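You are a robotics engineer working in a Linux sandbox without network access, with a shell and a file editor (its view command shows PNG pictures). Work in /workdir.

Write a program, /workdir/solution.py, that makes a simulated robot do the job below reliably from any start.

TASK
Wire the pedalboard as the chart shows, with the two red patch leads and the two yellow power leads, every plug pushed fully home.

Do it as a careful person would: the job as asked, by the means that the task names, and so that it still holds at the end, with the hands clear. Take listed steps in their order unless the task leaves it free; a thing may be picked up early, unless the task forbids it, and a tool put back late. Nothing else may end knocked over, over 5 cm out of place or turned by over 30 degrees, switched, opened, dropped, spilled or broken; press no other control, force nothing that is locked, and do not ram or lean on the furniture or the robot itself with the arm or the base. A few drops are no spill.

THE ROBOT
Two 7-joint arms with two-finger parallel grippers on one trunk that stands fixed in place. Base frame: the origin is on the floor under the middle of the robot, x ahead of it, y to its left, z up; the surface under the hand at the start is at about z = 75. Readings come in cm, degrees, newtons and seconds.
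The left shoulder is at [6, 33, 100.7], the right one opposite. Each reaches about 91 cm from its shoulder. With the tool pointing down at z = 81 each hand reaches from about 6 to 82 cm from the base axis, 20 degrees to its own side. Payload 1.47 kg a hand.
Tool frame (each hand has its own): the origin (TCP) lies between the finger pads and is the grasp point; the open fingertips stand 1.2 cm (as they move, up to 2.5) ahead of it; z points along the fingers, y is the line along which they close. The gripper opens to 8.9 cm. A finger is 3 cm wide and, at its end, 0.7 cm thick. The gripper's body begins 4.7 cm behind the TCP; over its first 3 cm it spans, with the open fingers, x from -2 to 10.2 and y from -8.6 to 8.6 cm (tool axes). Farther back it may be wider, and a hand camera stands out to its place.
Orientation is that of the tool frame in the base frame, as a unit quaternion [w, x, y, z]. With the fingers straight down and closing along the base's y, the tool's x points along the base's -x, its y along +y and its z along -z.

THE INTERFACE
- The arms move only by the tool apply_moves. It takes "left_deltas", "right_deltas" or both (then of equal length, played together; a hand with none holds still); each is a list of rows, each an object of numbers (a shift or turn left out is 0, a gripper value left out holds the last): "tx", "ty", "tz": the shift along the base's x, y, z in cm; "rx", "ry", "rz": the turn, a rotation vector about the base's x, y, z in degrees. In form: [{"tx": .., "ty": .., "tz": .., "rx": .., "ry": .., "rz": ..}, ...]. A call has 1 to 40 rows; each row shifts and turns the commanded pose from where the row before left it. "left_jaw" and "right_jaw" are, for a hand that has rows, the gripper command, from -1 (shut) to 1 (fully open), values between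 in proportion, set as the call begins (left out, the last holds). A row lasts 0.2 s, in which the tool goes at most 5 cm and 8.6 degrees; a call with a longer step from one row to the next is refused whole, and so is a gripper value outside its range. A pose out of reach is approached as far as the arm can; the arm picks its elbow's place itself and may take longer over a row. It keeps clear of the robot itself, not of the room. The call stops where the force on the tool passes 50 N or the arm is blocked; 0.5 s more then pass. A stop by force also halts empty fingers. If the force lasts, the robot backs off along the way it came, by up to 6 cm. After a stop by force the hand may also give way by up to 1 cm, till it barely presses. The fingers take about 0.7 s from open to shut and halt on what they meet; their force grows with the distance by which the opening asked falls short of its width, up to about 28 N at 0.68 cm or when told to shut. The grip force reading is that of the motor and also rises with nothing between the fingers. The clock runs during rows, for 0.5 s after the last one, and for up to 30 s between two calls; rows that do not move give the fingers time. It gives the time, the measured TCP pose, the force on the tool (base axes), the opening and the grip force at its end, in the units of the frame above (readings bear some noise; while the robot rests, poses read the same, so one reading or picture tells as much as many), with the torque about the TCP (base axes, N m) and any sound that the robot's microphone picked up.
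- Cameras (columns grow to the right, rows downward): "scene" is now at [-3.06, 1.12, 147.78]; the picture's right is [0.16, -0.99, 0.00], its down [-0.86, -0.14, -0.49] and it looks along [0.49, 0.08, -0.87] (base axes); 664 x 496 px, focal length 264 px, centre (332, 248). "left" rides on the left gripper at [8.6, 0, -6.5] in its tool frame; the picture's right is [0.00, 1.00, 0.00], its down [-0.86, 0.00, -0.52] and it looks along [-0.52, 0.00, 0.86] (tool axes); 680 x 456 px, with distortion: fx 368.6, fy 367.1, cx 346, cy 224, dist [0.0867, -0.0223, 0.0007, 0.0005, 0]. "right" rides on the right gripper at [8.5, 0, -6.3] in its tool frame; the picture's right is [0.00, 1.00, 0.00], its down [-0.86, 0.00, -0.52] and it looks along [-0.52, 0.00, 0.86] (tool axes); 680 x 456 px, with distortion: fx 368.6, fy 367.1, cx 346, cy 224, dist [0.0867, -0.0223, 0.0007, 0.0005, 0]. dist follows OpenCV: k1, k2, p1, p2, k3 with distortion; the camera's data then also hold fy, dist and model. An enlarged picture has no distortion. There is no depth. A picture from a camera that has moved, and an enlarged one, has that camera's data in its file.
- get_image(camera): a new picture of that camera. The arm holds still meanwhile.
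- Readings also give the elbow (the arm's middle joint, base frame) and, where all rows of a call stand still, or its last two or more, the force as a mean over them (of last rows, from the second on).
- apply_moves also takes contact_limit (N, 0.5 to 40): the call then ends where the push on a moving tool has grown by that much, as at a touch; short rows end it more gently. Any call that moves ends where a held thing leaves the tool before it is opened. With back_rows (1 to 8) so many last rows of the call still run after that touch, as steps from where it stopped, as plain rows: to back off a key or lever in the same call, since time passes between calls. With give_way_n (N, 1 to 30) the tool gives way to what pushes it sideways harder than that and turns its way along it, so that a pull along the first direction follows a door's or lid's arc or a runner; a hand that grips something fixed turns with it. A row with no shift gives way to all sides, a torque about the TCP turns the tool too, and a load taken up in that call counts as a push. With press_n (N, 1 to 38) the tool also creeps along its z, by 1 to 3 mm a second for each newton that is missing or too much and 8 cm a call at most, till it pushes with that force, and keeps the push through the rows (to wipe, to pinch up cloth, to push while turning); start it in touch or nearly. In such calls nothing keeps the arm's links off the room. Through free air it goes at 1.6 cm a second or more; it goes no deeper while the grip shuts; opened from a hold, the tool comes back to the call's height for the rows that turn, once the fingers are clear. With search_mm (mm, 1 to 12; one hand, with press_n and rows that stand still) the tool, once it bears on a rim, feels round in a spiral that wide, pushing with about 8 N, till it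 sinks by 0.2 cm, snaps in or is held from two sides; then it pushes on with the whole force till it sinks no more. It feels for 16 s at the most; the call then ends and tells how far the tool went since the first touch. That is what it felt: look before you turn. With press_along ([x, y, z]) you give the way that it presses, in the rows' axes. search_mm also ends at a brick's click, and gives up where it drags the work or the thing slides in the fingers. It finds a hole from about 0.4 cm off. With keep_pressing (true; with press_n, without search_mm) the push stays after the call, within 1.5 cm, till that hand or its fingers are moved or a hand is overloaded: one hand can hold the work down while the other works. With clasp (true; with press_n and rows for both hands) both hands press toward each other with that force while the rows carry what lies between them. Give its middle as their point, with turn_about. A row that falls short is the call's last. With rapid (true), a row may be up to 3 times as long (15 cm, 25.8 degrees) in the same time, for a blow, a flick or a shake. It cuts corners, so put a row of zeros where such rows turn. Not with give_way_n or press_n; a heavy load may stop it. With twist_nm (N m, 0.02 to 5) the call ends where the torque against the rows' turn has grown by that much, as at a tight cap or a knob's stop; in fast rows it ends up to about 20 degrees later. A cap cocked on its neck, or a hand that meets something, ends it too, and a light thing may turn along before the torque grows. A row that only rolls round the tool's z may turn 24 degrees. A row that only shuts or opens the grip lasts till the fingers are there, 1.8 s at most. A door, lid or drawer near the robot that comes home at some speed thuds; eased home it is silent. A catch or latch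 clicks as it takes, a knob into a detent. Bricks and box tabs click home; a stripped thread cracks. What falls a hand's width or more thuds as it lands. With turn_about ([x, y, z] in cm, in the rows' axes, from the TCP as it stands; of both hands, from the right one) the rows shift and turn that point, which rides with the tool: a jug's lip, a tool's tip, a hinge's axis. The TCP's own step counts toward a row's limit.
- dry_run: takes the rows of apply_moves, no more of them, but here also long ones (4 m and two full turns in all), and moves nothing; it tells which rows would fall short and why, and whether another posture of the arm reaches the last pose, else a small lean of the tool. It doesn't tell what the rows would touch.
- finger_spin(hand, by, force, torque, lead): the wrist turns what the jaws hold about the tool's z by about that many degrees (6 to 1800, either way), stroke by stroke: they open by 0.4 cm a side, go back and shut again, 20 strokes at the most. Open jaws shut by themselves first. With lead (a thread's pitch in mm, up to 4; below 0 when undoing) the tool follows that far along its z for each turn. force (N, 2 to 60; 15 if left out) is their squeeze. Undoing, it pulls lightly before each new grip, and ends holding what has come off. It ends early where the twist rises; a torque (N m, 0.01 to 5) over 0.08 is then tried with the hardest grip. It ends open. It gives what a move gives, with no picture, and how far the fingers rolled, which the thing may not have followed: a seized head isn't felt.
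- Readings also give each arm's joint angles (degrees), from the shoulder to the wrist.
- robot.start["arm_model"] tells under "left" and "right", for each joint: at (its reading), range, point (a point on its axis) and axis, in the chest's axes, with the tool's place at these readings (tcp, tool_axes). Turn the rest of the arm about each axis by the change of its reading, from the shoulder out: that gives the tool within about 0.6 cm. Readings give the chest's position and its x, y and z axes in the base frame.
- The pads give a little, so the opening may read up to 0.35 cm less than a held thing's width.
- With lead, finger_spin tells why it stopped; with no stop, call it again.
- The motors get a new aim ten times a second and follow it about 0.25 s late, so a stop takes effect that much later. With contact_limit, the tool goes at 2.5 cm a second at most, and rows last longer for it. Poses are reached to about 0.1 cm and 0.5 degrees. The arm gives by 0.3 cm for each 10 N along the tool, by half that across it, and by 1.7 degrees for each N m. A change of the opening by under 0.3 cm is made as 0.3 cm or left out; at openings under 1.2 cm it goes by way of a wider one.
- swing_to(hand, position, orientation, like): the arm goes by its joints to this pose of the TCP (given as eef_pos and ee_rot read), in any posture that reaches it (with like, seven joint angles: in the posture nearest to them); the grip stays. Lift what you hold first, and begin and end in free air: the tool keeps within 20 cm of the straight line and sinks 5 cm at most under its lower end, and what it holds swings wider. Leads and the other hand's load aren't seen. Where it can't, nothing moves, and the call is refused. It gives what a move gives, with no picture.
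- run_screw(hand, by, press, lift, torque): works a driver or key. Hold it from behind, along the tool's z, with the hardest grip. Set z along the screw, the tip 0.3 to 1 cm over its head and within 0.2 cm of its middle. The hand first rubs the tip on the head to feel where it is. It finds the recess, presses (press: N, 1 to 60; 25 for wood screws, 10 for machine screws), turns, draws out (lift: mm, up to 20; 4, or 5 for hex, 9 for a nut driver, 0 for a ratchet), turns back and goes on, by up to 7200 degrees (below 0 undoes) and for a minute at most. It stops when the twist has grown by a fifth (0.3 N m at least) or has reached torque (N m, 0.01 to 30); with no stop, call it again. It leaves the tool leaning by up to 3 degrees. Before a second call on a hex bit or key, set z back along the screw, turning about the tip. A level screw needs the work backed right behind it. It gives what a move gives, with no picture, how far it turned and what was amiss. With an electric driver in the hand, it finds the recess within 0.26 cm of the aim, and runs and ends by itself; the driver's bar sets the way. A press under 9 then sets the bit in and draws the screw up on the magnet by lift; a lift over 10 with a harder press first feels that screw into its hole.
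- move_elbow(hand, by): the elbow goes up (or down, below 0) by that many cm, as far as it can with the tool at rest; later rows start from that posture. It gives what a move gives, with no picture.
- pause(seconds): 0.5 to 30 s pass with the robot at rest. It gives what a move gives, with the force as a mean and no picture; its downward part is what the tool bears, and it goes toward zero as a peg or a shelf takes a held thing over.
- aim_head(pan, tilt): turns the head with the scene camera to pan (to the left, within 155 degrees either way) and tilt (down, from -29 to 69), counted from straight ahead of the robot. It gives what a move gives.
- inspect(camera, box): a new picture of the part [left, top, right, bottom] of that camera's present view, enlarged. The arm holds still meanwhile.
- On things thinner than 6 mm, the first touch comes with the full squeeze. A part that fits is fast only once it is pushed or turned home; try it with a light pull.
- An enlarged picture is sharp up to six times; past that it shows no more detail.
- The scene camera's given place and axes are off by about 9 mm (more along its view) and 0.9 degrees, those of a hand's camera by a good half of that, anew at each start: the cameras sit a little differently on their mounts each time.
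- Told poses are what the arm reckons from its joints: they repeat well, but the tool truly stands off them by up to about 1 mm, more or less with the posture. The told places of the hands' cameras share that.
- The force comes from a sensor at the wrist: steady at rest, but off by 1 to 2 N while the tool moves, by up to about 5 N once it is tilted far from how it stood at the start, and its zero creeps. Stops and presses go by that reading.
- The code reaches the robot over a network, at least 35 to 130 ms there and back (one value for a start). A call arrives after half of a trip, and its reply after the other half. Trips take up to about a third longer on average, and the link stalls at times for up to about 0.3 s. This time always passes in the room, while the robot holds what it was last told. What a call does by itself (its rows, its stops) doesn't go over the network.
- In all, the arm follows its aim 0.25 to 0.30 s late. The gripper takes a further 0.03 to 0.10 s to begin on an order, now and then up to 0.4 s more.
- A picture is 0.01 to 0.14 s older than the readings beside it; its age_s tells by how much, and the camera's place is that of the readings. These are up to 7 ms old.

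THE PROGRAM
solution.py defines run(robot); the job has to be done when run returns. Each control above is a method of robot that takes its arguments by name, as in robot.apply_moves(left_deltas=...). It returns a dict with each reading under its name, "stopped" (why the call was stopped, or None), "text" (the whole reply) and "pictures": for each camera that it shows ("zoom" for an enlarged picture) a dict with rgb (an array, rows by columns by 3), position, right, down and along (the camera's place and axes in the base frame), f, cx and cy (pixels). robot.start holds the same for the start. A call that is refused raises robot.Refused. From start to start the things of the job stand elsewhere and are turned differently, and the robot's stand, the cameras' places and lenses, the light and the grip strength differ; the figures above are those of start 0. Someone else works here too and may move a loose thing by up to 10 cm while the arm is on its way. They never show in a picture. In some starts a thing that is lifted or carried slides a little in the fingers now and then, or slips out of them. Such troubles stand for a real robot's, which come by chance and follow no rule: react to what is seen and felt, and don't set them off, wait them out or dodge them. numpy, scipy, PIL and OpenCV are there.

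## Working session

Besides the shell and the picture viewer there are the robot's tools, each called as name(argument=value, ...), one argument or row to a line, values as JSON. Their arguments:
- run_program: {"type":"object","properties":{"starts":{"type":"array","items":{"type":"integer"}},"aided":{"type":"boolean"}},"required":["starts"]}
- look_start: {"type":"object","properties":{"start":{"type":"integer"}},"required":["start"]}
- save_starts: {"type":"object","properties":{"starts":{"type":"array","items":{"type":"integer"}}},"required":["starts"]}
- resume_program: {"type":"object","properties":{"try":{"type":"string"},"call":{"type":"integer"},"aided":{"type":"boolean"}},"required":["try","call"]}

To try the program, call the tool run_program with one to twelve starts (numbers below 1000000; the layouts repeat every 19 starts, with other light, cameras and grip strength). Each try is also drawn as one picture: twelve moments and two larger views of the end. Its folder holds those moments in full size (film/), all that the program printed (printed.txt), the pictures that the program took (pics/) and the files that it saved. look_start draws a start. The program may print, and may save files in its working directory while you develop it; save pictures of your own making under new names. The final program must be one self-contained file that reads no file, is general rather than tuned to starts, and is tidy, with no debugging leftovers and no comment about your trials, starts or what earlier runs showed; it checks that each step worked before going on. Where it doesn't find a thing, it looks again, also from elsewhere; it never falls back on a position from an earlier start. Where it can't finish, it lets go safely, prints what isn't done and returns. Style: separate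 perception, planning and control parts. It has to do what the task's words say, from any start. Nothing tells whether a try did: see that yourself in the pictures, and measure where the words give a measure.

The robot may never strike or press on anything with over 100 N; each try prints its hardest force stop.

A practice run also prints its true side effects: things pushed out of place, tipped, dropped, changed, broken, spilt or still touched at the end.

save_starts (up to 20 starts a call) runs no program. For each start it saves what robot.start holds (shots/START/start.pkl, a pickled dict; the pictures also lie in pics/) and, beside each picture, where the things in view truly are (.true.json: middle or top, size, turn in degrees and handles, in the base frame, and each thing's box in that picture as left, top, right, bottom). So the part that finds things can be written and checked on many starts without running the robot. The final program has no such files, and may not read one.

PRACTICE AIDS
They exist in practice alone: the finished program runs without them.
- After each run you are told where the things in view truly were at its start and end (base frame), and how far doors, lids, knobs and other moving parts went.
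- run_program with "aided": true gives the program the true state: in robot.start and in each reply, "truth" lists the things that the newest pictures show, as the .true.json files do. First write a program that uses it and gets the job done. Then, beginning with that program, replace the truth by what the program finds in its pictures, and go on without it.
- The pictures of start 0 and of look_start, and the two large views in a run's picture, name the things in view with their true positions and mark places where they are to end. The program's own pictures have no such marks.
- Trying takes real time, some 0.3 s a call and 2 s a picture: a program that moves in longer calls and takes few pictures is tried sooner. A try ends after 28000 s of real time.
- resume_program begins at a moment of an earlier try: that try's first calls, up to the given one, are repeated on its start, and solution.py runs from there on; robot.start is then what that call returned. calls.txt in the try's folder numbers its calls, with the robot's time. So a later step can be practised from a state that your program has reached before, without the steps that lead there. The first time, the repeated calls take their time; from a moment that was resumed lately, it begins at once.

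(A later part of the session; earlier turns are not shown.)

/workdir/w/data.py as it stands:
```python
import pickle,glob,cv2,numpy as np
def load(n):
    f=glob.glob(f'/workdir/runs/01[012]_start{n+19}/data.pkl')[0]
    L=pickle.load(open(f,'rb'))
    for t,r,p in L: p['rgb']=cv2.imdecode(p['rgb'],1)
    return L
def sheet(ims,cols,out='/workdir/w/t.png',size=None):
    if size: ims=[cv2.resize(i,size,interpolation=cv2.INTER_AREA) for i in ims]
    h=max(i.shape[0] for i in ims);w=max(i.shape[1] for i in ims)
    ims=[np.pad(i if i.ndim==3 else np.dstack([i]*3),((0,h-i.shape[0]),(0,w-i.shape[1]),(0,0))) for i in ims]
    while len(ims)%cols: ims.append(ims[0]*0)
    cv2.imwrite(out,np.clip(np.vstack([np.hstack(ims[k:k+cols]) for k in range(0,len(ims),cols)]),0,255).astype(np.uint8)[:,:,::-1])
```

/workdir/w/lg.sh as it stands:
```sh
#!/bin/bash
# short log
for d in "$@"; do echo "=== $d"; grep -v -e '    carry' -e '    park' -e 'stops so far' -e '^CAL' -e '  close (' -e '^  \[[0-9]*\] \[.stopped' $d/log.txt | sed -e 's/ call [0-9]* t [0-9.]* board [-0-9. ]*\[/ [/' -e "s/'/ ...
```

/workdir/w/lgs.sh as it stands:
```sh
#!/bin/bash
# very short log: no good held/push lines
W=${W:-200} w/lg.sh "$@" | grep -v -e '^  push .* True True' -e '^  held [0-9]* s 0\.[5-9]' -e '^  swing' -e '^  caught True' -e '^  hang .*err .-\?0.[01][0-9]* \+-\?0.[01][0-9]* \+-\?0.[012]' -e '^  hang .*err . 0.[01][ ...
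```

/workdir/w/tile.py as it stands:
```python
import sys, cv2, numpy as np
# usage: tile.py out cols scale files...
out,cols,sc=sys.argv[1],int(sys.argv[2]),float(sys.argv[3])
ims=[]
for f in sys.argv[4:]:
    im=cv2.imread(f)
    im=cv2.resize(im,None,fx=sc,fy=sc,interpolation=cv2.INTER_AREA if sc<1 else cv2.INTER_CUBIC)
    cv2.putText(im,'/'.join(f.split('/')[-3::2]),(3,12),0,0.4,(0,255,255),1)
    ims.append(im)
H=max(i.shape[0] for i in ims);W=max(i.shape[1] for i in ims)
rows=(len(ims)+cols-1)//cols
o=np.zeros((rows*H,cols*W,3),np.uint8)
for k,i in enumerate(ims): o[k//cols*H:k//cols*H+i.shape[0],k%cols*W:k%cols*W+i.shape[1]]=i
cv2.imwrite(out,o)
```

```bash
cd /workdir && cat src/d_leads.py
```

```text
# ======================================================================================
# Perception: plugs and cables
# ======================================================================================

def ramp(value, none, full):
    return np.clip((value - none) / (full - none), 0, 1)


class TableMap:
    """The table as seen from above in some views, laid out on a grid in the board's frame.

    Its layers tell for each cell how surely it shows red cable, yellow cable, anything else that
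    stands out from the top (`solid`), and whether the bare top lies there or round about (`top`).
    """

    def __init__(self, views, board, u_range, v_range, step):
        self.board, self.step = board, step
        self.corner = np.array([u_range[0], v_range[0]])
        u, v = np.arange(*u_range, step), np.arange(*v_range, step)
        self.points = board.at(u[:, None], v[None, :], 0.45)
        self.layers = {name: np.zeros(self.points.shape[:2], np.float32)
                       for name in ("red", "yellow", "solid", "top", "seen")}
        best = np.full(self.points.shape[:2], 2.0)
        for view in views:
            margin = view.margin(self.points)
            better = margin > best
            if better.sum() > 100:
                best[better] = margin[better]
                for name, layer in self._classify(view.sample(self.points), margin > 0).items():
                    self.layers[name][better] = layer[better]

    def _classify(self, rgb, seen):
        small = cv2.resize(rgb, None, fx=self.step / 0.3, fy=self.step / 0.3,
                           interpolation=cv2.INTER_AREA)
        ground = cv2.resize(cv2.medianBlur(small.astype(np.uint8), 23), rgb.shape[1::-1])
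        clear = int(np.clip((4.0 - self.corner[0]) / self.step, 0, len(ground) - 1))
        ground = ground.astype(np.float32)[np.maximum(np.arange(len(ground)), clear)]
        usual = np.median(rgb[seen], axis=0)
        floor = 0.12 * max(usual.mean(), 50)
        r, g, b = np.moveaxis(np.log(cv2.GaussianBlur(rgb, (0, 0), 0.6) + floor)
                              - np.log(ground + floor), -1, 0)
        red = ramp(r - g, 0.3, 0.6) * ramp(r, -0.6, -0.3) * ramp(g - b, 0.6, 0.3)
        yellow = ramp(g - b, 0.3, 0.6) * ramp(g, -0.45, -0.15) * ramp(r - g, 0.35, 0.15)
        contrast = np.maximum(abs(r + g + b) / 3 / 0.42, (b - r) / 0.26)
        solid = ramp(contrast, 0.5, 1.0) * (1 - np.maximum(red, yellow))
        top = ground.mean(-1) > 0.45 * usual.mean()
        return {"red": red, "yellow": yellow, "solid": solid, "top": top, "seen": seen}

    @cached_property
    def _edge_distance(self):
        off = (self.layers["top"] < 0.5) & (self.board.local(self.points)[..., 0] > 12)
        off[-1] = True
        return ndimage.distance_transform_edt(~off) * self.step

    def inland(self, points):
        """How far points lie from the table's front edge."""
        return self.look_up(self._edge_distance, points[None])[0]

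    def cover(self, kind):
        """Where a cable of the other colour may hide a lead of this kind."""
        return self.layers["yellow" if kind is JACK else "red"]

    def cells(self, points):
        return (self.board.local(points)[..., :2] - self.corner) / self.step

    def look_up(self, layer, points):
        """The values of a layer, given as an array or by name, at points; 0 off the map."""
        layer = self.layers[layer] if isinstance(layer, str) else layer
        return ndimage.map_coordinates(layer, np.moveaxis(self.cells(points), -1, 0), order=0)


def patch(along, across):
    """Sample places on both sides of a plug's axis, as (along, across) from its neck."""
    return np.array([(a, sign * c) for a in along for c in across for sign in (1, -1)])


def plug_match(table, kind, necks, yaws):
    """How well the map shows a plug (0 to 1) for each pair of a neck and a yaw."""
    forward, sideways = heading(yaws)[:, None], heading(yaws + 90)[:, None]

    def share(layer, places, hidden=0.0):
        points = necks[:, None] + places[:, :1] * forward + places[:, 1:] * sideways
        shown = table.look_up(layer, points)
        if hidden:
            shown = np.maximum(shown, hidden * table.look_up(table.cover(kind), points))
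        return shown.mean(1)

    front, tip = kind.barrel, kind.barrel + kind.shaft
    barrel, shaft = np.linspace(0.3, front - 0.25, 7), np.linspace(front + 0.2, tip - 0.15, 5)
    boot = share(kind.colour, patch((-1.3, -1.0, -0.7, -0.3), (0.08,)), 0.8)
    boot *= share(kind.colour, patch((-0.45, -0.3, -0.15), (0.72 * kind.boot_radius,)), 0.6)
    body = share("solid", patch(barrel, (0.2 * kind.radius, 0.65 * kind.radius)), 0.6)
    pin = share("solid", patch(shaft, (0.05, 0.18)), 0.6)
    spill = share(kind.colour, patch((0.12, 0.3), (0.1, 0.3)))
    flanks = share("solid", np.r_[patch(barrel, (kind.radius + 0.25,)), patch(shaft, (0.6,)),
                                  patch((tip + 0.4, tip + 0.8), (0.0, 0.3))])
    return boot * body ** 0.7 * (0.6 + 0.4 * pin) * (1 - 0.7 * spill) * (1 - 0.7 * flanks)


def find_plugs(table, kind, eye):
    """The plugs that lie on the map with their scores, best first; `eye` is the camera's place."""
    stride = max(1, round(0.16 / table.step))
    coloured = table.layers[kind.colour] > 0.5
    reach = round(0.3 / table.step)
    ends = (ndimage.binary_dilation(coloured, iterations=stride)
            & (ndimage.uniform_filter(table.layers["solid"], 2 * reach + 1) > 0.2))
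    necks = table.points[::stride, ::stride][ends[::stride, ::stride]]
    turns = np.arange(0.0, 360.0, 10.0)
    necks, yaws = np.repeat(necks, len(turns), axis=0), np.tile(turns, len(necks))
    scores = plug_match(table, kind, necks, yaws)
    fine = np.array(list(itertools.product(*[np.linspace(-1, 1, 9)] * 3)))
    found = []
    while len(found) < 8 and len(scores) and scores.max() > 0.2:
        best = scores.argmax()
        near_necks = necks[best] + fine * [0.24, 0.24, 0]
        near_yaws = yaws[best] + fine[:, 2] * 10
        match = plug_match(table, kind, near_necks, near_yaws)
        weight = np.maximum(match - 0.93 * match.max(), 1e-9)
        neck, yaw = weight @ near_necks / weight.sum(), weight @ near_yaws / weight.sum()
        ray = eye - neck
        neck = neck + ray * (table.board.table + kind.radius - neck[2]) / ray[2]
        found.append((match.max(), Plug(kind, neck, heading(yaw))))
        scores[(gap(necks, necks[best]) < 0.7)
               | ((gap(necks, necks[best]) < 1.6) & (abs(wrap(yaws - yaw)) < 100)
                  & (abs((necks - necks[best]) @ heading(yaw + 90)) < 0.7))] = 0
    return sorted(found, key=lambda entry: -entry[0])


def follow_cable(table, support, start, yaw, length):
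    """Beam search along a cable; for each half centimetre, the places, yaws, costs and parents."""
    turns = np.array([-30.0, -19, -11, -5, 0, 5, 11, 19, 30])
    places, yaws, totals = np.tile(start, (3, 1)), yaw + np.array([-12.0, 0, 12]), np.zeros(3)
    steps = [(places, yaws, totals, None)]
    for _ in range(int(2 * length)):
        parents = np.repeat(np.arange(len(yaws)), len(turns))
        turn = np.tile(turns, len(yaws))
        yaws = yaws[parents] + turn
        places = places[parents] + 0.5 * heading(yaws)
        totals = totals[parents] + 1 - table.look_up(support, places) + (turn / 30) ** 2
        order = np.argsort(totals)
        cell = np.round(np.c_[places[order, :2] / 0.2, yaws[order] % 360 / 10]) @ [1e6, 1e2, 1]
        keep = order[np.sort(np.unique(cell, return_index=True)[1])[:700]]
        places, yaws, totals = places[keep], yaws[keep], totals[keep]
        steps.append((places, yaws, totals, parents[keep]))
    return steps


def traced_path(steps, step, index):
    path = []
    for places, _, _, parents in steps[step::-1]:
        path.append(places[index])
        index = None if parents is None else parents[index]
    return np.array(path[::-1])


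def same_plug(a, b):
    if a.socket or b.socket:
        return a.socket == b.socket
    return a.kind is b.kind and gap(a.neck, b.neck) < 1.0 and a.axis @ b.axis > 0.9


def raised_cable(path, plugs, view, board):
    """A path on the map as a cable in space: it comes down from each socket to the table."""
    along = np.arange(len(path)) / 2
    height = np.full(len(path), 0.2)
    for plug, run in zip(plugs, (along, along[::-1])):
        if plug.socket:
            droop = np.cos(np.pi / 2 * np.minimum(run / 16, 1)) ** 2
            height = np.maximum(height, SOCKET_HEIGHT * droop)
    return view.onto(path, board.table + height[:, None])


def join_plugs(table, view, plugs, known):
    """Sort plugs of one kind into leads by following their cables; `known` are earlier leads."""
    if not plugs:
        return []
    kind = plugs[0].kind
    own = ndimage.gaussian_filter(table.layers[kind.colour], 0.12 / table.step)
    cover = np.maximum.reduce([table.layers[name] for name in ("red", "yellow", "solid")])
    cover = ndimage.maximum_filter(cover * (table.layers[kind.colour] < 0.2), 3)
    support = np.maximum(np.minimum(own / 0.65, 1), 0.55 * cover)
    level = table.points[0, 0, 2]
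    starts = [view.onto(plug.tail, level) for plug in plugs]
    yaws = [yaw_of(start - view.onto(plug.neck, level)) for start, plug in zip(starts, plugs)]
    beams = [follow_cable(table, support, start, yaw, 1.2 * kind.cable)
             for start, yaw in zip(starts, yaws)]
    owners = [next((lead for lead in known if any(same_plug(plug, old) for old in lead.plugs)), None)
              for plug in plugs]

    def route(i, j):
        options = []
        for step, (places, headings, totals, _) in enumerate(beams[i]):
            total = totals + 3 * gap(places, starts[j]) + abs(wrap(headings - yaws[j] + 180)) / 45
            misfit = max(0.0, abs(step / 2 / kind.cable - 0.97) - 0.12)
            options.append((total.min() + 20 * misfit, step, total.argmin()))
        total, step, index = min(options)
        return total, traced_path(beams[i], step, index)

    def open_route(i):
        step = min(range(int(2 * kind.cable)), key=lambda k: beams[i][k][2][0] - 0.45 * k)
        return traced_path(beams[i], step, 0)

    gains, paths = {}, {}
    for i, j in itertools.combinations(range(len(plugs)), 2):
        (there, path), (back, way_back) = route(i, j), route(j, i)
        paths[i, j] = path if there <= back else way_back[::-1]
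        gains[i, j] = 0.7 * kind.cable - min(there, back)
        if owners[i] and owners[i] is owners[j]:
            gains[i, j] += 25 if len(owners[i].sockets) == 2 else 8
        elif any(owner and len(owner.plugs) == 2 for owner in (owners[i], owners[j])):
            gains[i, j] -= 4 if owners[i] and owners[j] else 1
    choices = [()] + [(pair,) for pair in paths] + [
        (a, b) for a, b in itertools.combinations(paths, 2) if not set(a) & set(b)]
    pairs = max(choices, key=lambda choice: sum(gains[pair] for pair in choice))
    groups = [([plugs[i], plugs[j]], paths[i, j]) for i, j in pairs]
    groups += [([plug], open_route(i)) for i, plug in enumerate(plugs)
               if not any(i in pair for pair in pairs)]
    return [Lead(kind, ends, raised_cable(path, ends, view, table.board)) for ends, path in groups]


def plug_in_socket(board, name, proud=0.0):
    """The plug that sits in a socket and stands out by `proud` more than when fully home."""
    kind = SOCKETS[name][1]
    return Plug(kind, board.socket(name) - (kind.barrel + proud) * board.inward, board.inward, name)


def standing_proud(table, view, name):
    """How far the plug in a socket is short of home, by its boot; None where none shows."""
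    kind, level = SOCKETS[name][1], table.points[0, 0, 2]
    step = 0.04
    offsets = np.arange(-1.6, kind.shaft + 1.0, step)
    crest = plug_in_socket(table.board, name).at(-offsets) + UP * kind.boot_radius
    across = heading(table.board.yaw + 90) * np.array([-0.1, 0, 0.1])[:, None, None]
    colour = table.look_up(kind.colour, view.onto(crest + across, level)).mean(0)
    window = int(0.8 / step)
    rise = np.convolve(colour, np.r_[np.ones(window), -np.ones(window)], "same") / window
    rise[:window] = rise[-window:] = 0
    return offsets[rise.argmax()] - step / 2 if rise.max() > 0.6 else None


@dataclass
class Survey:
    """All that one round of pictures shows; `proud` has an entry for each socket with a plug."""
    board: Board
    view: View
    table: TableMap
    leads: list
    proud: dict

    @property
    def missing(self):
        """How many of the eight plugs weren't found."""
        return 8 - sum(len(lead.plugs) for lead in self.leads)


def survey_table(views, board, known):
    """Find every plug, loose or in a socket, and the cables between them."""
    table = TableMap(views, board, (-4.0, 33.0), (-42.0, 42.0), 0.08)
    view, old_plugs = views[0], [plug for lead in known for plug in lead.plugs]
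    empty = {name for each in views for name in find_sockets(each, board, 0.4)}
    proud = {name: standing_proud(table, view, name) for name in SOCKETS if name not in empty}
    proud = {name: by for name, by in proud.items() if any(old.socket == name for old in old_plugs)
             or (by is not None and -0.4 < by < 0.7 * SOCKETS[name][1].shaft)}
    plugs = [plug_in_socket(board, name, by or 0.0) for name, by in proud.items()]
    taken = [view.onto(plug.at(np.linspace(-2, 3, 11)), board.table) for plug in plugs]
    found = [(score + 0.12 * any(same_plug(plug, old) for old in old_plugs), plug)
             for kind in KINDS for score, plug in find_plugs(table, kind, view.position)]
    for score, plug in sorted(found, key=lambda entry: -entry[0]):
        kind, middle = plug.kind, plug.at(plug.kind.barrel / 2)
        if (score > 0.52 and sum(other.kind is kind for other in plugs) < 4
                and board.local(plug.neck)[0] > 1.0
                and all(gap(points, middle).min() > 0.7 for points in taken)):
            plugs.append(plug)
            taken.append(plug.at(np.linspace(0, kind.barrel + kind.shaft, 13)))
    leads = [lead for kind in KINDS for lead in
             join_plugs(table, view, [plug for plug in plugs if plug.kind is kind], known)]
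    return Survey(board, view, table, leads, proud)


def close_look(view, board, plug):
    """The plug as a hand's camera shows it near the place expected, or None."""
    u, v, _ = board.local(plug.at(1.5))
    table = TableMap([view], board, (u - 8, u + 8), (v - 8, v + 8), 0.05)
    near = [seen for score, seen in find_plugs(table, plug.kind, view.position)
            if score > 0.4 and gap(seen.neck, plug.neck) < 2.2 and seen.axis @ plug.axis > 0.9]
    return min(near, key=lambda seen: gap(seen.neck, plug.neck), default=None)


def boot_match(view, yellow, necks):
    """How well a view shows a power plug (0 to 1) that hangs tip down from each of the necks."""
    near = unit((view.position - necks.mean(0)) * [1, 1, 0])
    axes = np.array([-UP, np.cross(UP, near), near])

    def share(along, across, radius):
        places = patch(along, across)
        points = np.c_[places, np.sqrt(np.maximum(radius ** 2 - places[:, 1] ** 2, 0))] @ axes
        pixels = view.project(necks[:, None] + points)
        return ndimage.map_coordinates(yellow, [pixels[..., 1], pixels[..., 0]], order=1).mean(1)

    boot = share((-1.5, -1.1, -0.7), (0.06,), 0.2) * share((-0.4, -0.15), (0.05, 0.25), 0.36)
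    return (boot * (1 - share((0.1, 0.25, 0.6, 1.5), (0.15,), POWER.radius))
            * (1 - 0.7 * share((-1.0, -0.3), (0.6,), 0.0)))


def hanging_plug(views, place):
    """The power plug that hangs near a place, where all the views agree on one; else None."""
    layers = []
    for view in views:
        r, g, b = np.moveaxis(np.log(cv2.GaussianBlur(view.rgb, (0, 0), 0.7) + 6.0), -1, 0)
        layers.append(ramp(g - b, 0.55, 0.9) * ramp(abs(r - g - 0.15), 0.45, 0.3))
    for reach, step in ((4.5, 0.2), (0.4, 0.05)):
        steps = np.arange(-reach, reach + step / 2, step)
        necks = place + np.stack(np.meshgrid(steps, steps, steps), -1).reshape(-1, 3)
        scores = np.ones(len(necks))
        for view, layer in zip(views, layers):
            scores *= boot_match(view, layer, necks)
            good = scores >= 0.2 * scores.max()
            necks, scores = necks[good], scores[good]
        weight = (scores > 0.9 * scores.max()) * (gap(necks, necks[scores.argmax()]) < 0.5)
        if scores.max() < 0.15:
            return None
        place = weight @ necks / weight.sum()
    return Plug(POWER, place, -UP)


def plug_outline(kind, necks, axes, eye, nudge=0.0):
    """Points along the edges that a held plug shows from the side, moved along them by `nudge`."""
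    necks, axes = necks[:, None], axes[:, None]
    ball = kind.barrel + kind.shaft - kind.shaft_radius
    side = unit(np.cross(axes, necks - eye))
    forward = unit(np.cross(necks + ball * axes - eye, side))

    def flanks(start, end, radii, count):
        share = np.linspace(0, 1, count)[:, None] + nudge
        middle = necks + (start + share * (end - start)) * axes
        radius = radii[0] + share * (radii[1] - radii[0])
        return [middle + radius * side, middle - radius * side]

    def arc(along, radius, middle, spread, count):
        angle = np.radians(np.linspace(-spread, spread, count))[:, None] + nudge
        return [necks + along * axes + radius * (np.cos(angle) * middle + np.sin(angle) * side)]

    waist = (kind.boot_radius + kind.boot_end) / 2
    return np.concatenate(
        flanks(kind.barrel + 0.3, ball, [kind.shaft_radius] * 2, 10)
        + arc(ball, kind.shaft_radius, forward, 75, 13)
        + flanks(-kind.boot / 2, -kind.boot, (waist, kind.boot_end), 4)
        + arc(-kind.boot, kind.boot_end, np.cross(axes, side), 60, 5)
        + flanks(-kind.boot - 0.1, -kind.boot - 0.6, [kind.cable_radius] * 2, 4), axis=1)


def held_plug(view, offset, pose, expected):
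    """Fit the plug in a hand's fingers to a picture from the side, and give the fit's strength.

    Both plugs are in the tool's frame, where the pads leave it free to slide and to pitch.
    `offset` is how far, in pixels, things show from where they are reckoned to be.
    """
    kind, scale = expected.kind, view.focal[0] / np.linalg.norm(pose.position - view.position)
    smooth = cv2.GaussianBlur(np.sqrt(view.rgb.astype(np.float32) + 4), (0, 0), 0.03 * scale)
    gx, gy = (cv2.Sobel(smooth, -1, *order) * scale / 400 for order in ((1, 0), (0, 1)))
    norm = (gx * gx + gy * gy).sum(-1) ** 0.85 + 0.02
    even, odd = (gx * gx - gy * gy).sum(-1) / norm, (2 * gx * gy).sum(-1) / norm
    lever = kind.barrel - GRIP_SETBACK

    def plugs(changes):
        axes = Rotation.from_euler("y", changes[:, 2:], degrees=True).apply(expected.axis)
        return expected.at(lever) + changes[:, [0, 0, 1]] * [1, 0, 1] - lever * axes, axes

    def strength(changes):
        necks, axes = plugs(changes)
        necks, axes = pose.position + necks @ pose.axes.T, axes @ pose.axes.T
        here, on = (view.project(plug_outline(kind, necks, axes, view.position, nudge)) + offset
                    for nudge in (0.0, 0.02))
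        angle = 2 * np.arctan2(on[..., 0] - here[..., 0], here[..., 1] - on[..., 1])
        at = [here[..., 1], here[..., 0]]
        return (ndimage.map_coordinates(even, at, order=1) * np.cos(angle)
                + ndimage.map_coordinates(odd, at, order=1) * np.sin(angle)).mean(1)

    play = np.array([0.6, 0.45, 9.0])
    random = np.random.default_rng(0)
    changes = random.normal(size=(9000, 3)) * play * random.uniform(0.2, 1.3, (9000, 1))
    for shrink in 0.2 * 0.6 ** np.arange(6):
        merit = strength(changes) - 0.03 * np.log1p(((changes / (0.5 * play)) ** 2).sum(1))
        best = changes[np.argsort(-merit)[:80]]
        changes = np.r_[best, best.repeat(12, axis=0) + random.normal(size=(960, 3)) * play * shrink]
    necks, axes = plugs(best[:1])
    return Plug(kind, necks[0], axes[0]), strength(best[:1])[0]
```

```bash
cd /workdir && W=220 w/lgs.sh runs/033_start230 runs/033_start249 | head -120; ls runs | grep -E "start(2|21|40|59|78|97|116|135|154|173|192|211|230|249)$"
```

```text
=== runs/033_start230
SURVEY 1 [r:(10.4,-14.5,106)-(4.6,-12.9,106), r:(10.6,6.7,-104)-(4.7,5.4,-104), y:(24.1,1.4,88)-(18.1,1.1,89), y:(19.0,-6.1,-96)-(24.9,-5.7,-96)]
  TROUBLE 44 stopped in row 11 (left hand): TOUCH
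SURVEY 2 [r:(10.4,-14.5,106)-(4.6,-12.9,106), r:(10.6,6.7,-104)-(4.7,5.4,-104), y:(24.1,1.4,88)-(18.1,1.1,89), y:(19.0,-6.1,-96)-(24.9,-5.7,-96)]
STEP r (10.6,6.7,-104) left -102/2.8 -> chorus IN  @(12.0,29.0)  c0.4
  TROUBLE 62 stopped in row 2 (left hand): the held thing left the tool
  PUTDOWN [left] [0.0]
SURVEY 3 [r:(4.6,-12.9,106)-(10.4,-14.5,107), r:(10.8,6.6,-103)-(4.7,5.4,-103), y:(24.1,1.4,88)-(18.1,1.1,89), y:(19.0,-6.1,-95)-(25.0,-5.7,-96)]
STEP r (10.4,-14.5,107) right 108/2.8 -> delay IN  @(12.0,-21.4)  c3.8
SURVEY 4 [r:delay IN-(12.1,-15.2,-73), r:(10.7,6.6,-104)-(4.7,5.4,-104), y:(24.1,1.4,89)-(18.1,1.1,90), y:(19.0,-6.1,-96)-(24.9,-5.7,-96)]
STEP r (12.1,-15.2,-73) right -71/2.8 -> chorus OUT    c1.2
SURVEY 5 [R2 r:(4.6,5.4,-104)-(10.7,6.6,-110), y:(24.1,1.4,88)-(18.1,1.1,89), y:(19.0,-6.1,-96)-(24.9,-5.7,-95)]
STEP r pinch(8.1,16.0) left -130/1.4 -> TOW (7.0,19.8)    c9.3
SURVEY 6 [R2 r:(12.2,11.7,-121)-(3.9,9.6,-104), y:(24.1,1.4,89)-(18.1,1.1,89), y:(19.0,-6.1,-96)-(24.9,-5.7,-97)]
STEP r (12.2,11.7,-121) left -120/2.5 -> chorus IN  @(12.0,29.0)  c1.5
SURVEY 7 [r:chorus IN-(12.7,22.8,72), R2 y:(24.1,1.4,88)-(18.1,1.1,89), y:(19.0,-6.1,-96)-(24.9,-5.7,-96)]
STEP r (12.7,22.8,72) left 74/2.8 -> fuzz OUT    c0.7
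SURVEY 8 [R1 R2 y:(24.1,1.4,89)-(18.1,1.1,89), y:(19.0,-6.1,-96)-(24.9,-5.7,-96)]
STEP y (19.0,-6.1,-96)^ left -94/2.4 -> TOW (21.0,-6.2)    c19.4
  [258] [heard: thud, thud, thud, thud]
SURVEY 9 [R1 r:chorus OUT-delay IN]
HANDVIEW 10 [R1 r:chorus OUT-delay IN]
HANDVIEW 11 [R1 r:chorus OUT-delay IN]
SURVEY 12 [R1 r:chorus OUT-delay IN]
HANDVIEW 13 [R1 r:chorus OUT-delay IN]
HANDVIEW 14 [R1 r:chorus OUT-delay IN]
SURVEY 15 [R1 r:chorus OUT-delay IN]
HANDVIEW 16 [R1 r:chorus OUT-delay IN]
HANDVIEW 17 [R1 r:chorus OUT-delay IN]
SURVEY 18 [R1 r:chorus OUT-delay IN]
HANDVIEW 19 [R1 r:chorus OUT-delay IN]
HANDVIEW 20 [R1 r:chorus OUT-delay IN]
END real 915 s
=== runs/033_start249
SURVEY 1 [r:(4.6,-12.9,106)-(10.4,-14.5,106), r:(10.6,6.7,-104)-(4.7,5.4,-105), y:(24.2,1.5,88)-(18.2,1.2,88), y:(19.1,-6.1,-96)-(25.0,-5.6,-96)]
  TROUBLE 42 stopped in row 10 (left hand): TOUCH
SURVEY 2 [r:(10.4,-14.5,106)-(4.6,-12.9,107), r:(4.7,5.4,-104)-(10.6,6.7,-104), y:(24.2,1.5,88)-(18.2,1.2,88), y:(19.1,-6.1,-96)-(25.0,-5.6,-96)]
STEP r (10.6,6.7,-104) left -102/2.8 -> chorus IN  @(12.0,29.0)  c0.4
SURVEY 3 [r:chorus IN-(12.3,23.0,72), r:(4.6,-12.9,106)-(10.4,-14.5,106), y:(24.2,1.5,88)-(18.2,1.2,88), y:(19.1,-6.1,-96)-(25.0,-5.6,-96)]
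STEP r (12.3,23.0,72) left 74/2.8 -> fuzz OUT    c0.7
  TROUBLE 103 stopped in row 4 (left hand): the held thing left the tool
  PUTDOWN [left] [0.0]
SURVEY 4 [r:chorus IN-(11.0,22.0,64), r:(4.6,-12.9,106)-(10.4,-14.5,106), y:(24.2,1.5,88)-(18.2,1.2,88), y:(19.1,-6.1,-96)-(25.0,-5.6,-96)]
STEP r (11.0,22.0,64) left 66/2.8 -> fuzz OUT    c0.6
SURVEY 5 [R1 r:(4.6,-12.9,106)-(10.4,-14.5,106), y:(24.2,1.5,88)-(18.2,1.2,88), y:(19.1,-6.1,-96)-(25.0,-5.6,-96)]
STEP r (10.4,-14.5,106) right 107/2.8 -> delay IN  @(12.0,-21.4)  c3.7
SURVEY 6 [R1 r:delay IN-(12.4,-14.9,-73), y:(24.2,1.5,88)-(18.2,1.2,88), y:(19.1,-6.1,-95)-(25.0,-5.6,-96)]
STEP r (12.4,-14.9,-73) right -71/2.8 -> chorus OUT    c1.2
SURVEY 7 [R1 R2 y:(24.2,1.5,88)-(18.2,1.2,88), y:(19.1,-6.1,-95)-(25.0,-5.6,-96)]
STEP y (19.1,-6.1,-95)^ left -94/2.4 -> TOW (21.1,-6.1)    c16.4
SURVEY 8 [R1 R2 y:(24.1,1.5,105)-(22.1,0.4,113), y:(19.5,-6.1,-82)-(23.2,-6.0,-82)]
STEP y pinch(19.3,2.0) left -95/1.4 -> TOW (14.9,6.2)    c21.8
  TROUBLE 252 stopped in row 14 (left hand): TOUCH
SURVEY 9 [R1 R2 y:(22.4,0.9,108)-(24.1,1.5,104), y:(23.2,-6.0,-83)-(15.8,-2.4,-77)]
STEP y (15.8,-2.4,-77) left -75/2.4 -> chorus DC+supply 9V HANG w-163 @(18.8,7.2)  c21.0
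SURVEY 10 [R1 R2 Y2, y:(18.8,0.3,104)-(21.2,1.1,86)]
STEP y (21.2,1.1,86) left 88/1.8 -> delay DC+supply 12V HANG w-198 @(18.8,7.2)  c7.7
  [381] [the right tool went since the first touch: [0.79, 0.06, 0.01], heard: snap, stopped in row 2 (right hand): it sank and bears again, or is held from two sides
SURVEY 11 [R1 R2 Y2, Y1]
END real 1576 s
011_start21
015_start59
016_start78
018_start97
020_start116
021_start135
022_start154
027_start192
028_start211
032_start230
033_start230
033_start249
```

```bash
cd /workdir && python3 w/tile.py w/t.png 1 1.3 runs/033_start230/sv02.jpg && cat w/lay.py
```

```text
import sys,time; sys.path.insert(0,'/workdir/w')
from data import *
for f in ('a_geometry','b_board','c_chart','d_leads'): exec(open(f'/workdir/src/{f}.py').read())
C=pickle.load(open('/workdir/w/cal19.pkl','rb'))
def layout(n):
    L=load(n);b=Board(*C[n]['board']);V=[View(p,C[n]['scene']) for t,r,p in L if t=='tile']
    return V,b
def plan_view(V,b,step=.16):
    u,v=np.arange(-3,30,step),np.arange(40,-38,-step);P=b.at(u[:,None],v[None],.45)
    im=np.zeros(P.shape,np.float32);best=np.zeros(P.shape[:2])
    for x in V:
        m=x.margin(P);c=x.sample(P);c*=105/max(np.median(c[m>0]),40);im[m>best]=c[m>best];best=np.maximum(best,m)
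    return np.clip(im,0,255).astype(np.uint8),lambda u,v:(int((40-v)/step),int((u+3)/step))
if __name__=='__main__':
  ims=[]
  for n in range(19):
    if n not in C: continue
    V,b=layout(n);im,px=plan_view(V,b)
    for v0,c in ((14.8,1),(10,1),(2.4,-1),(-2.4,-1)): cv2.line(im,px(12.2,v0+c*12.3),px(10.3,v0+c*18),(0,255,255),1)
    cv2.putText(im,str(n),(5,25),0,.9,(255,255,255),2);ims.append(im)
  sheet(ims,4)
```

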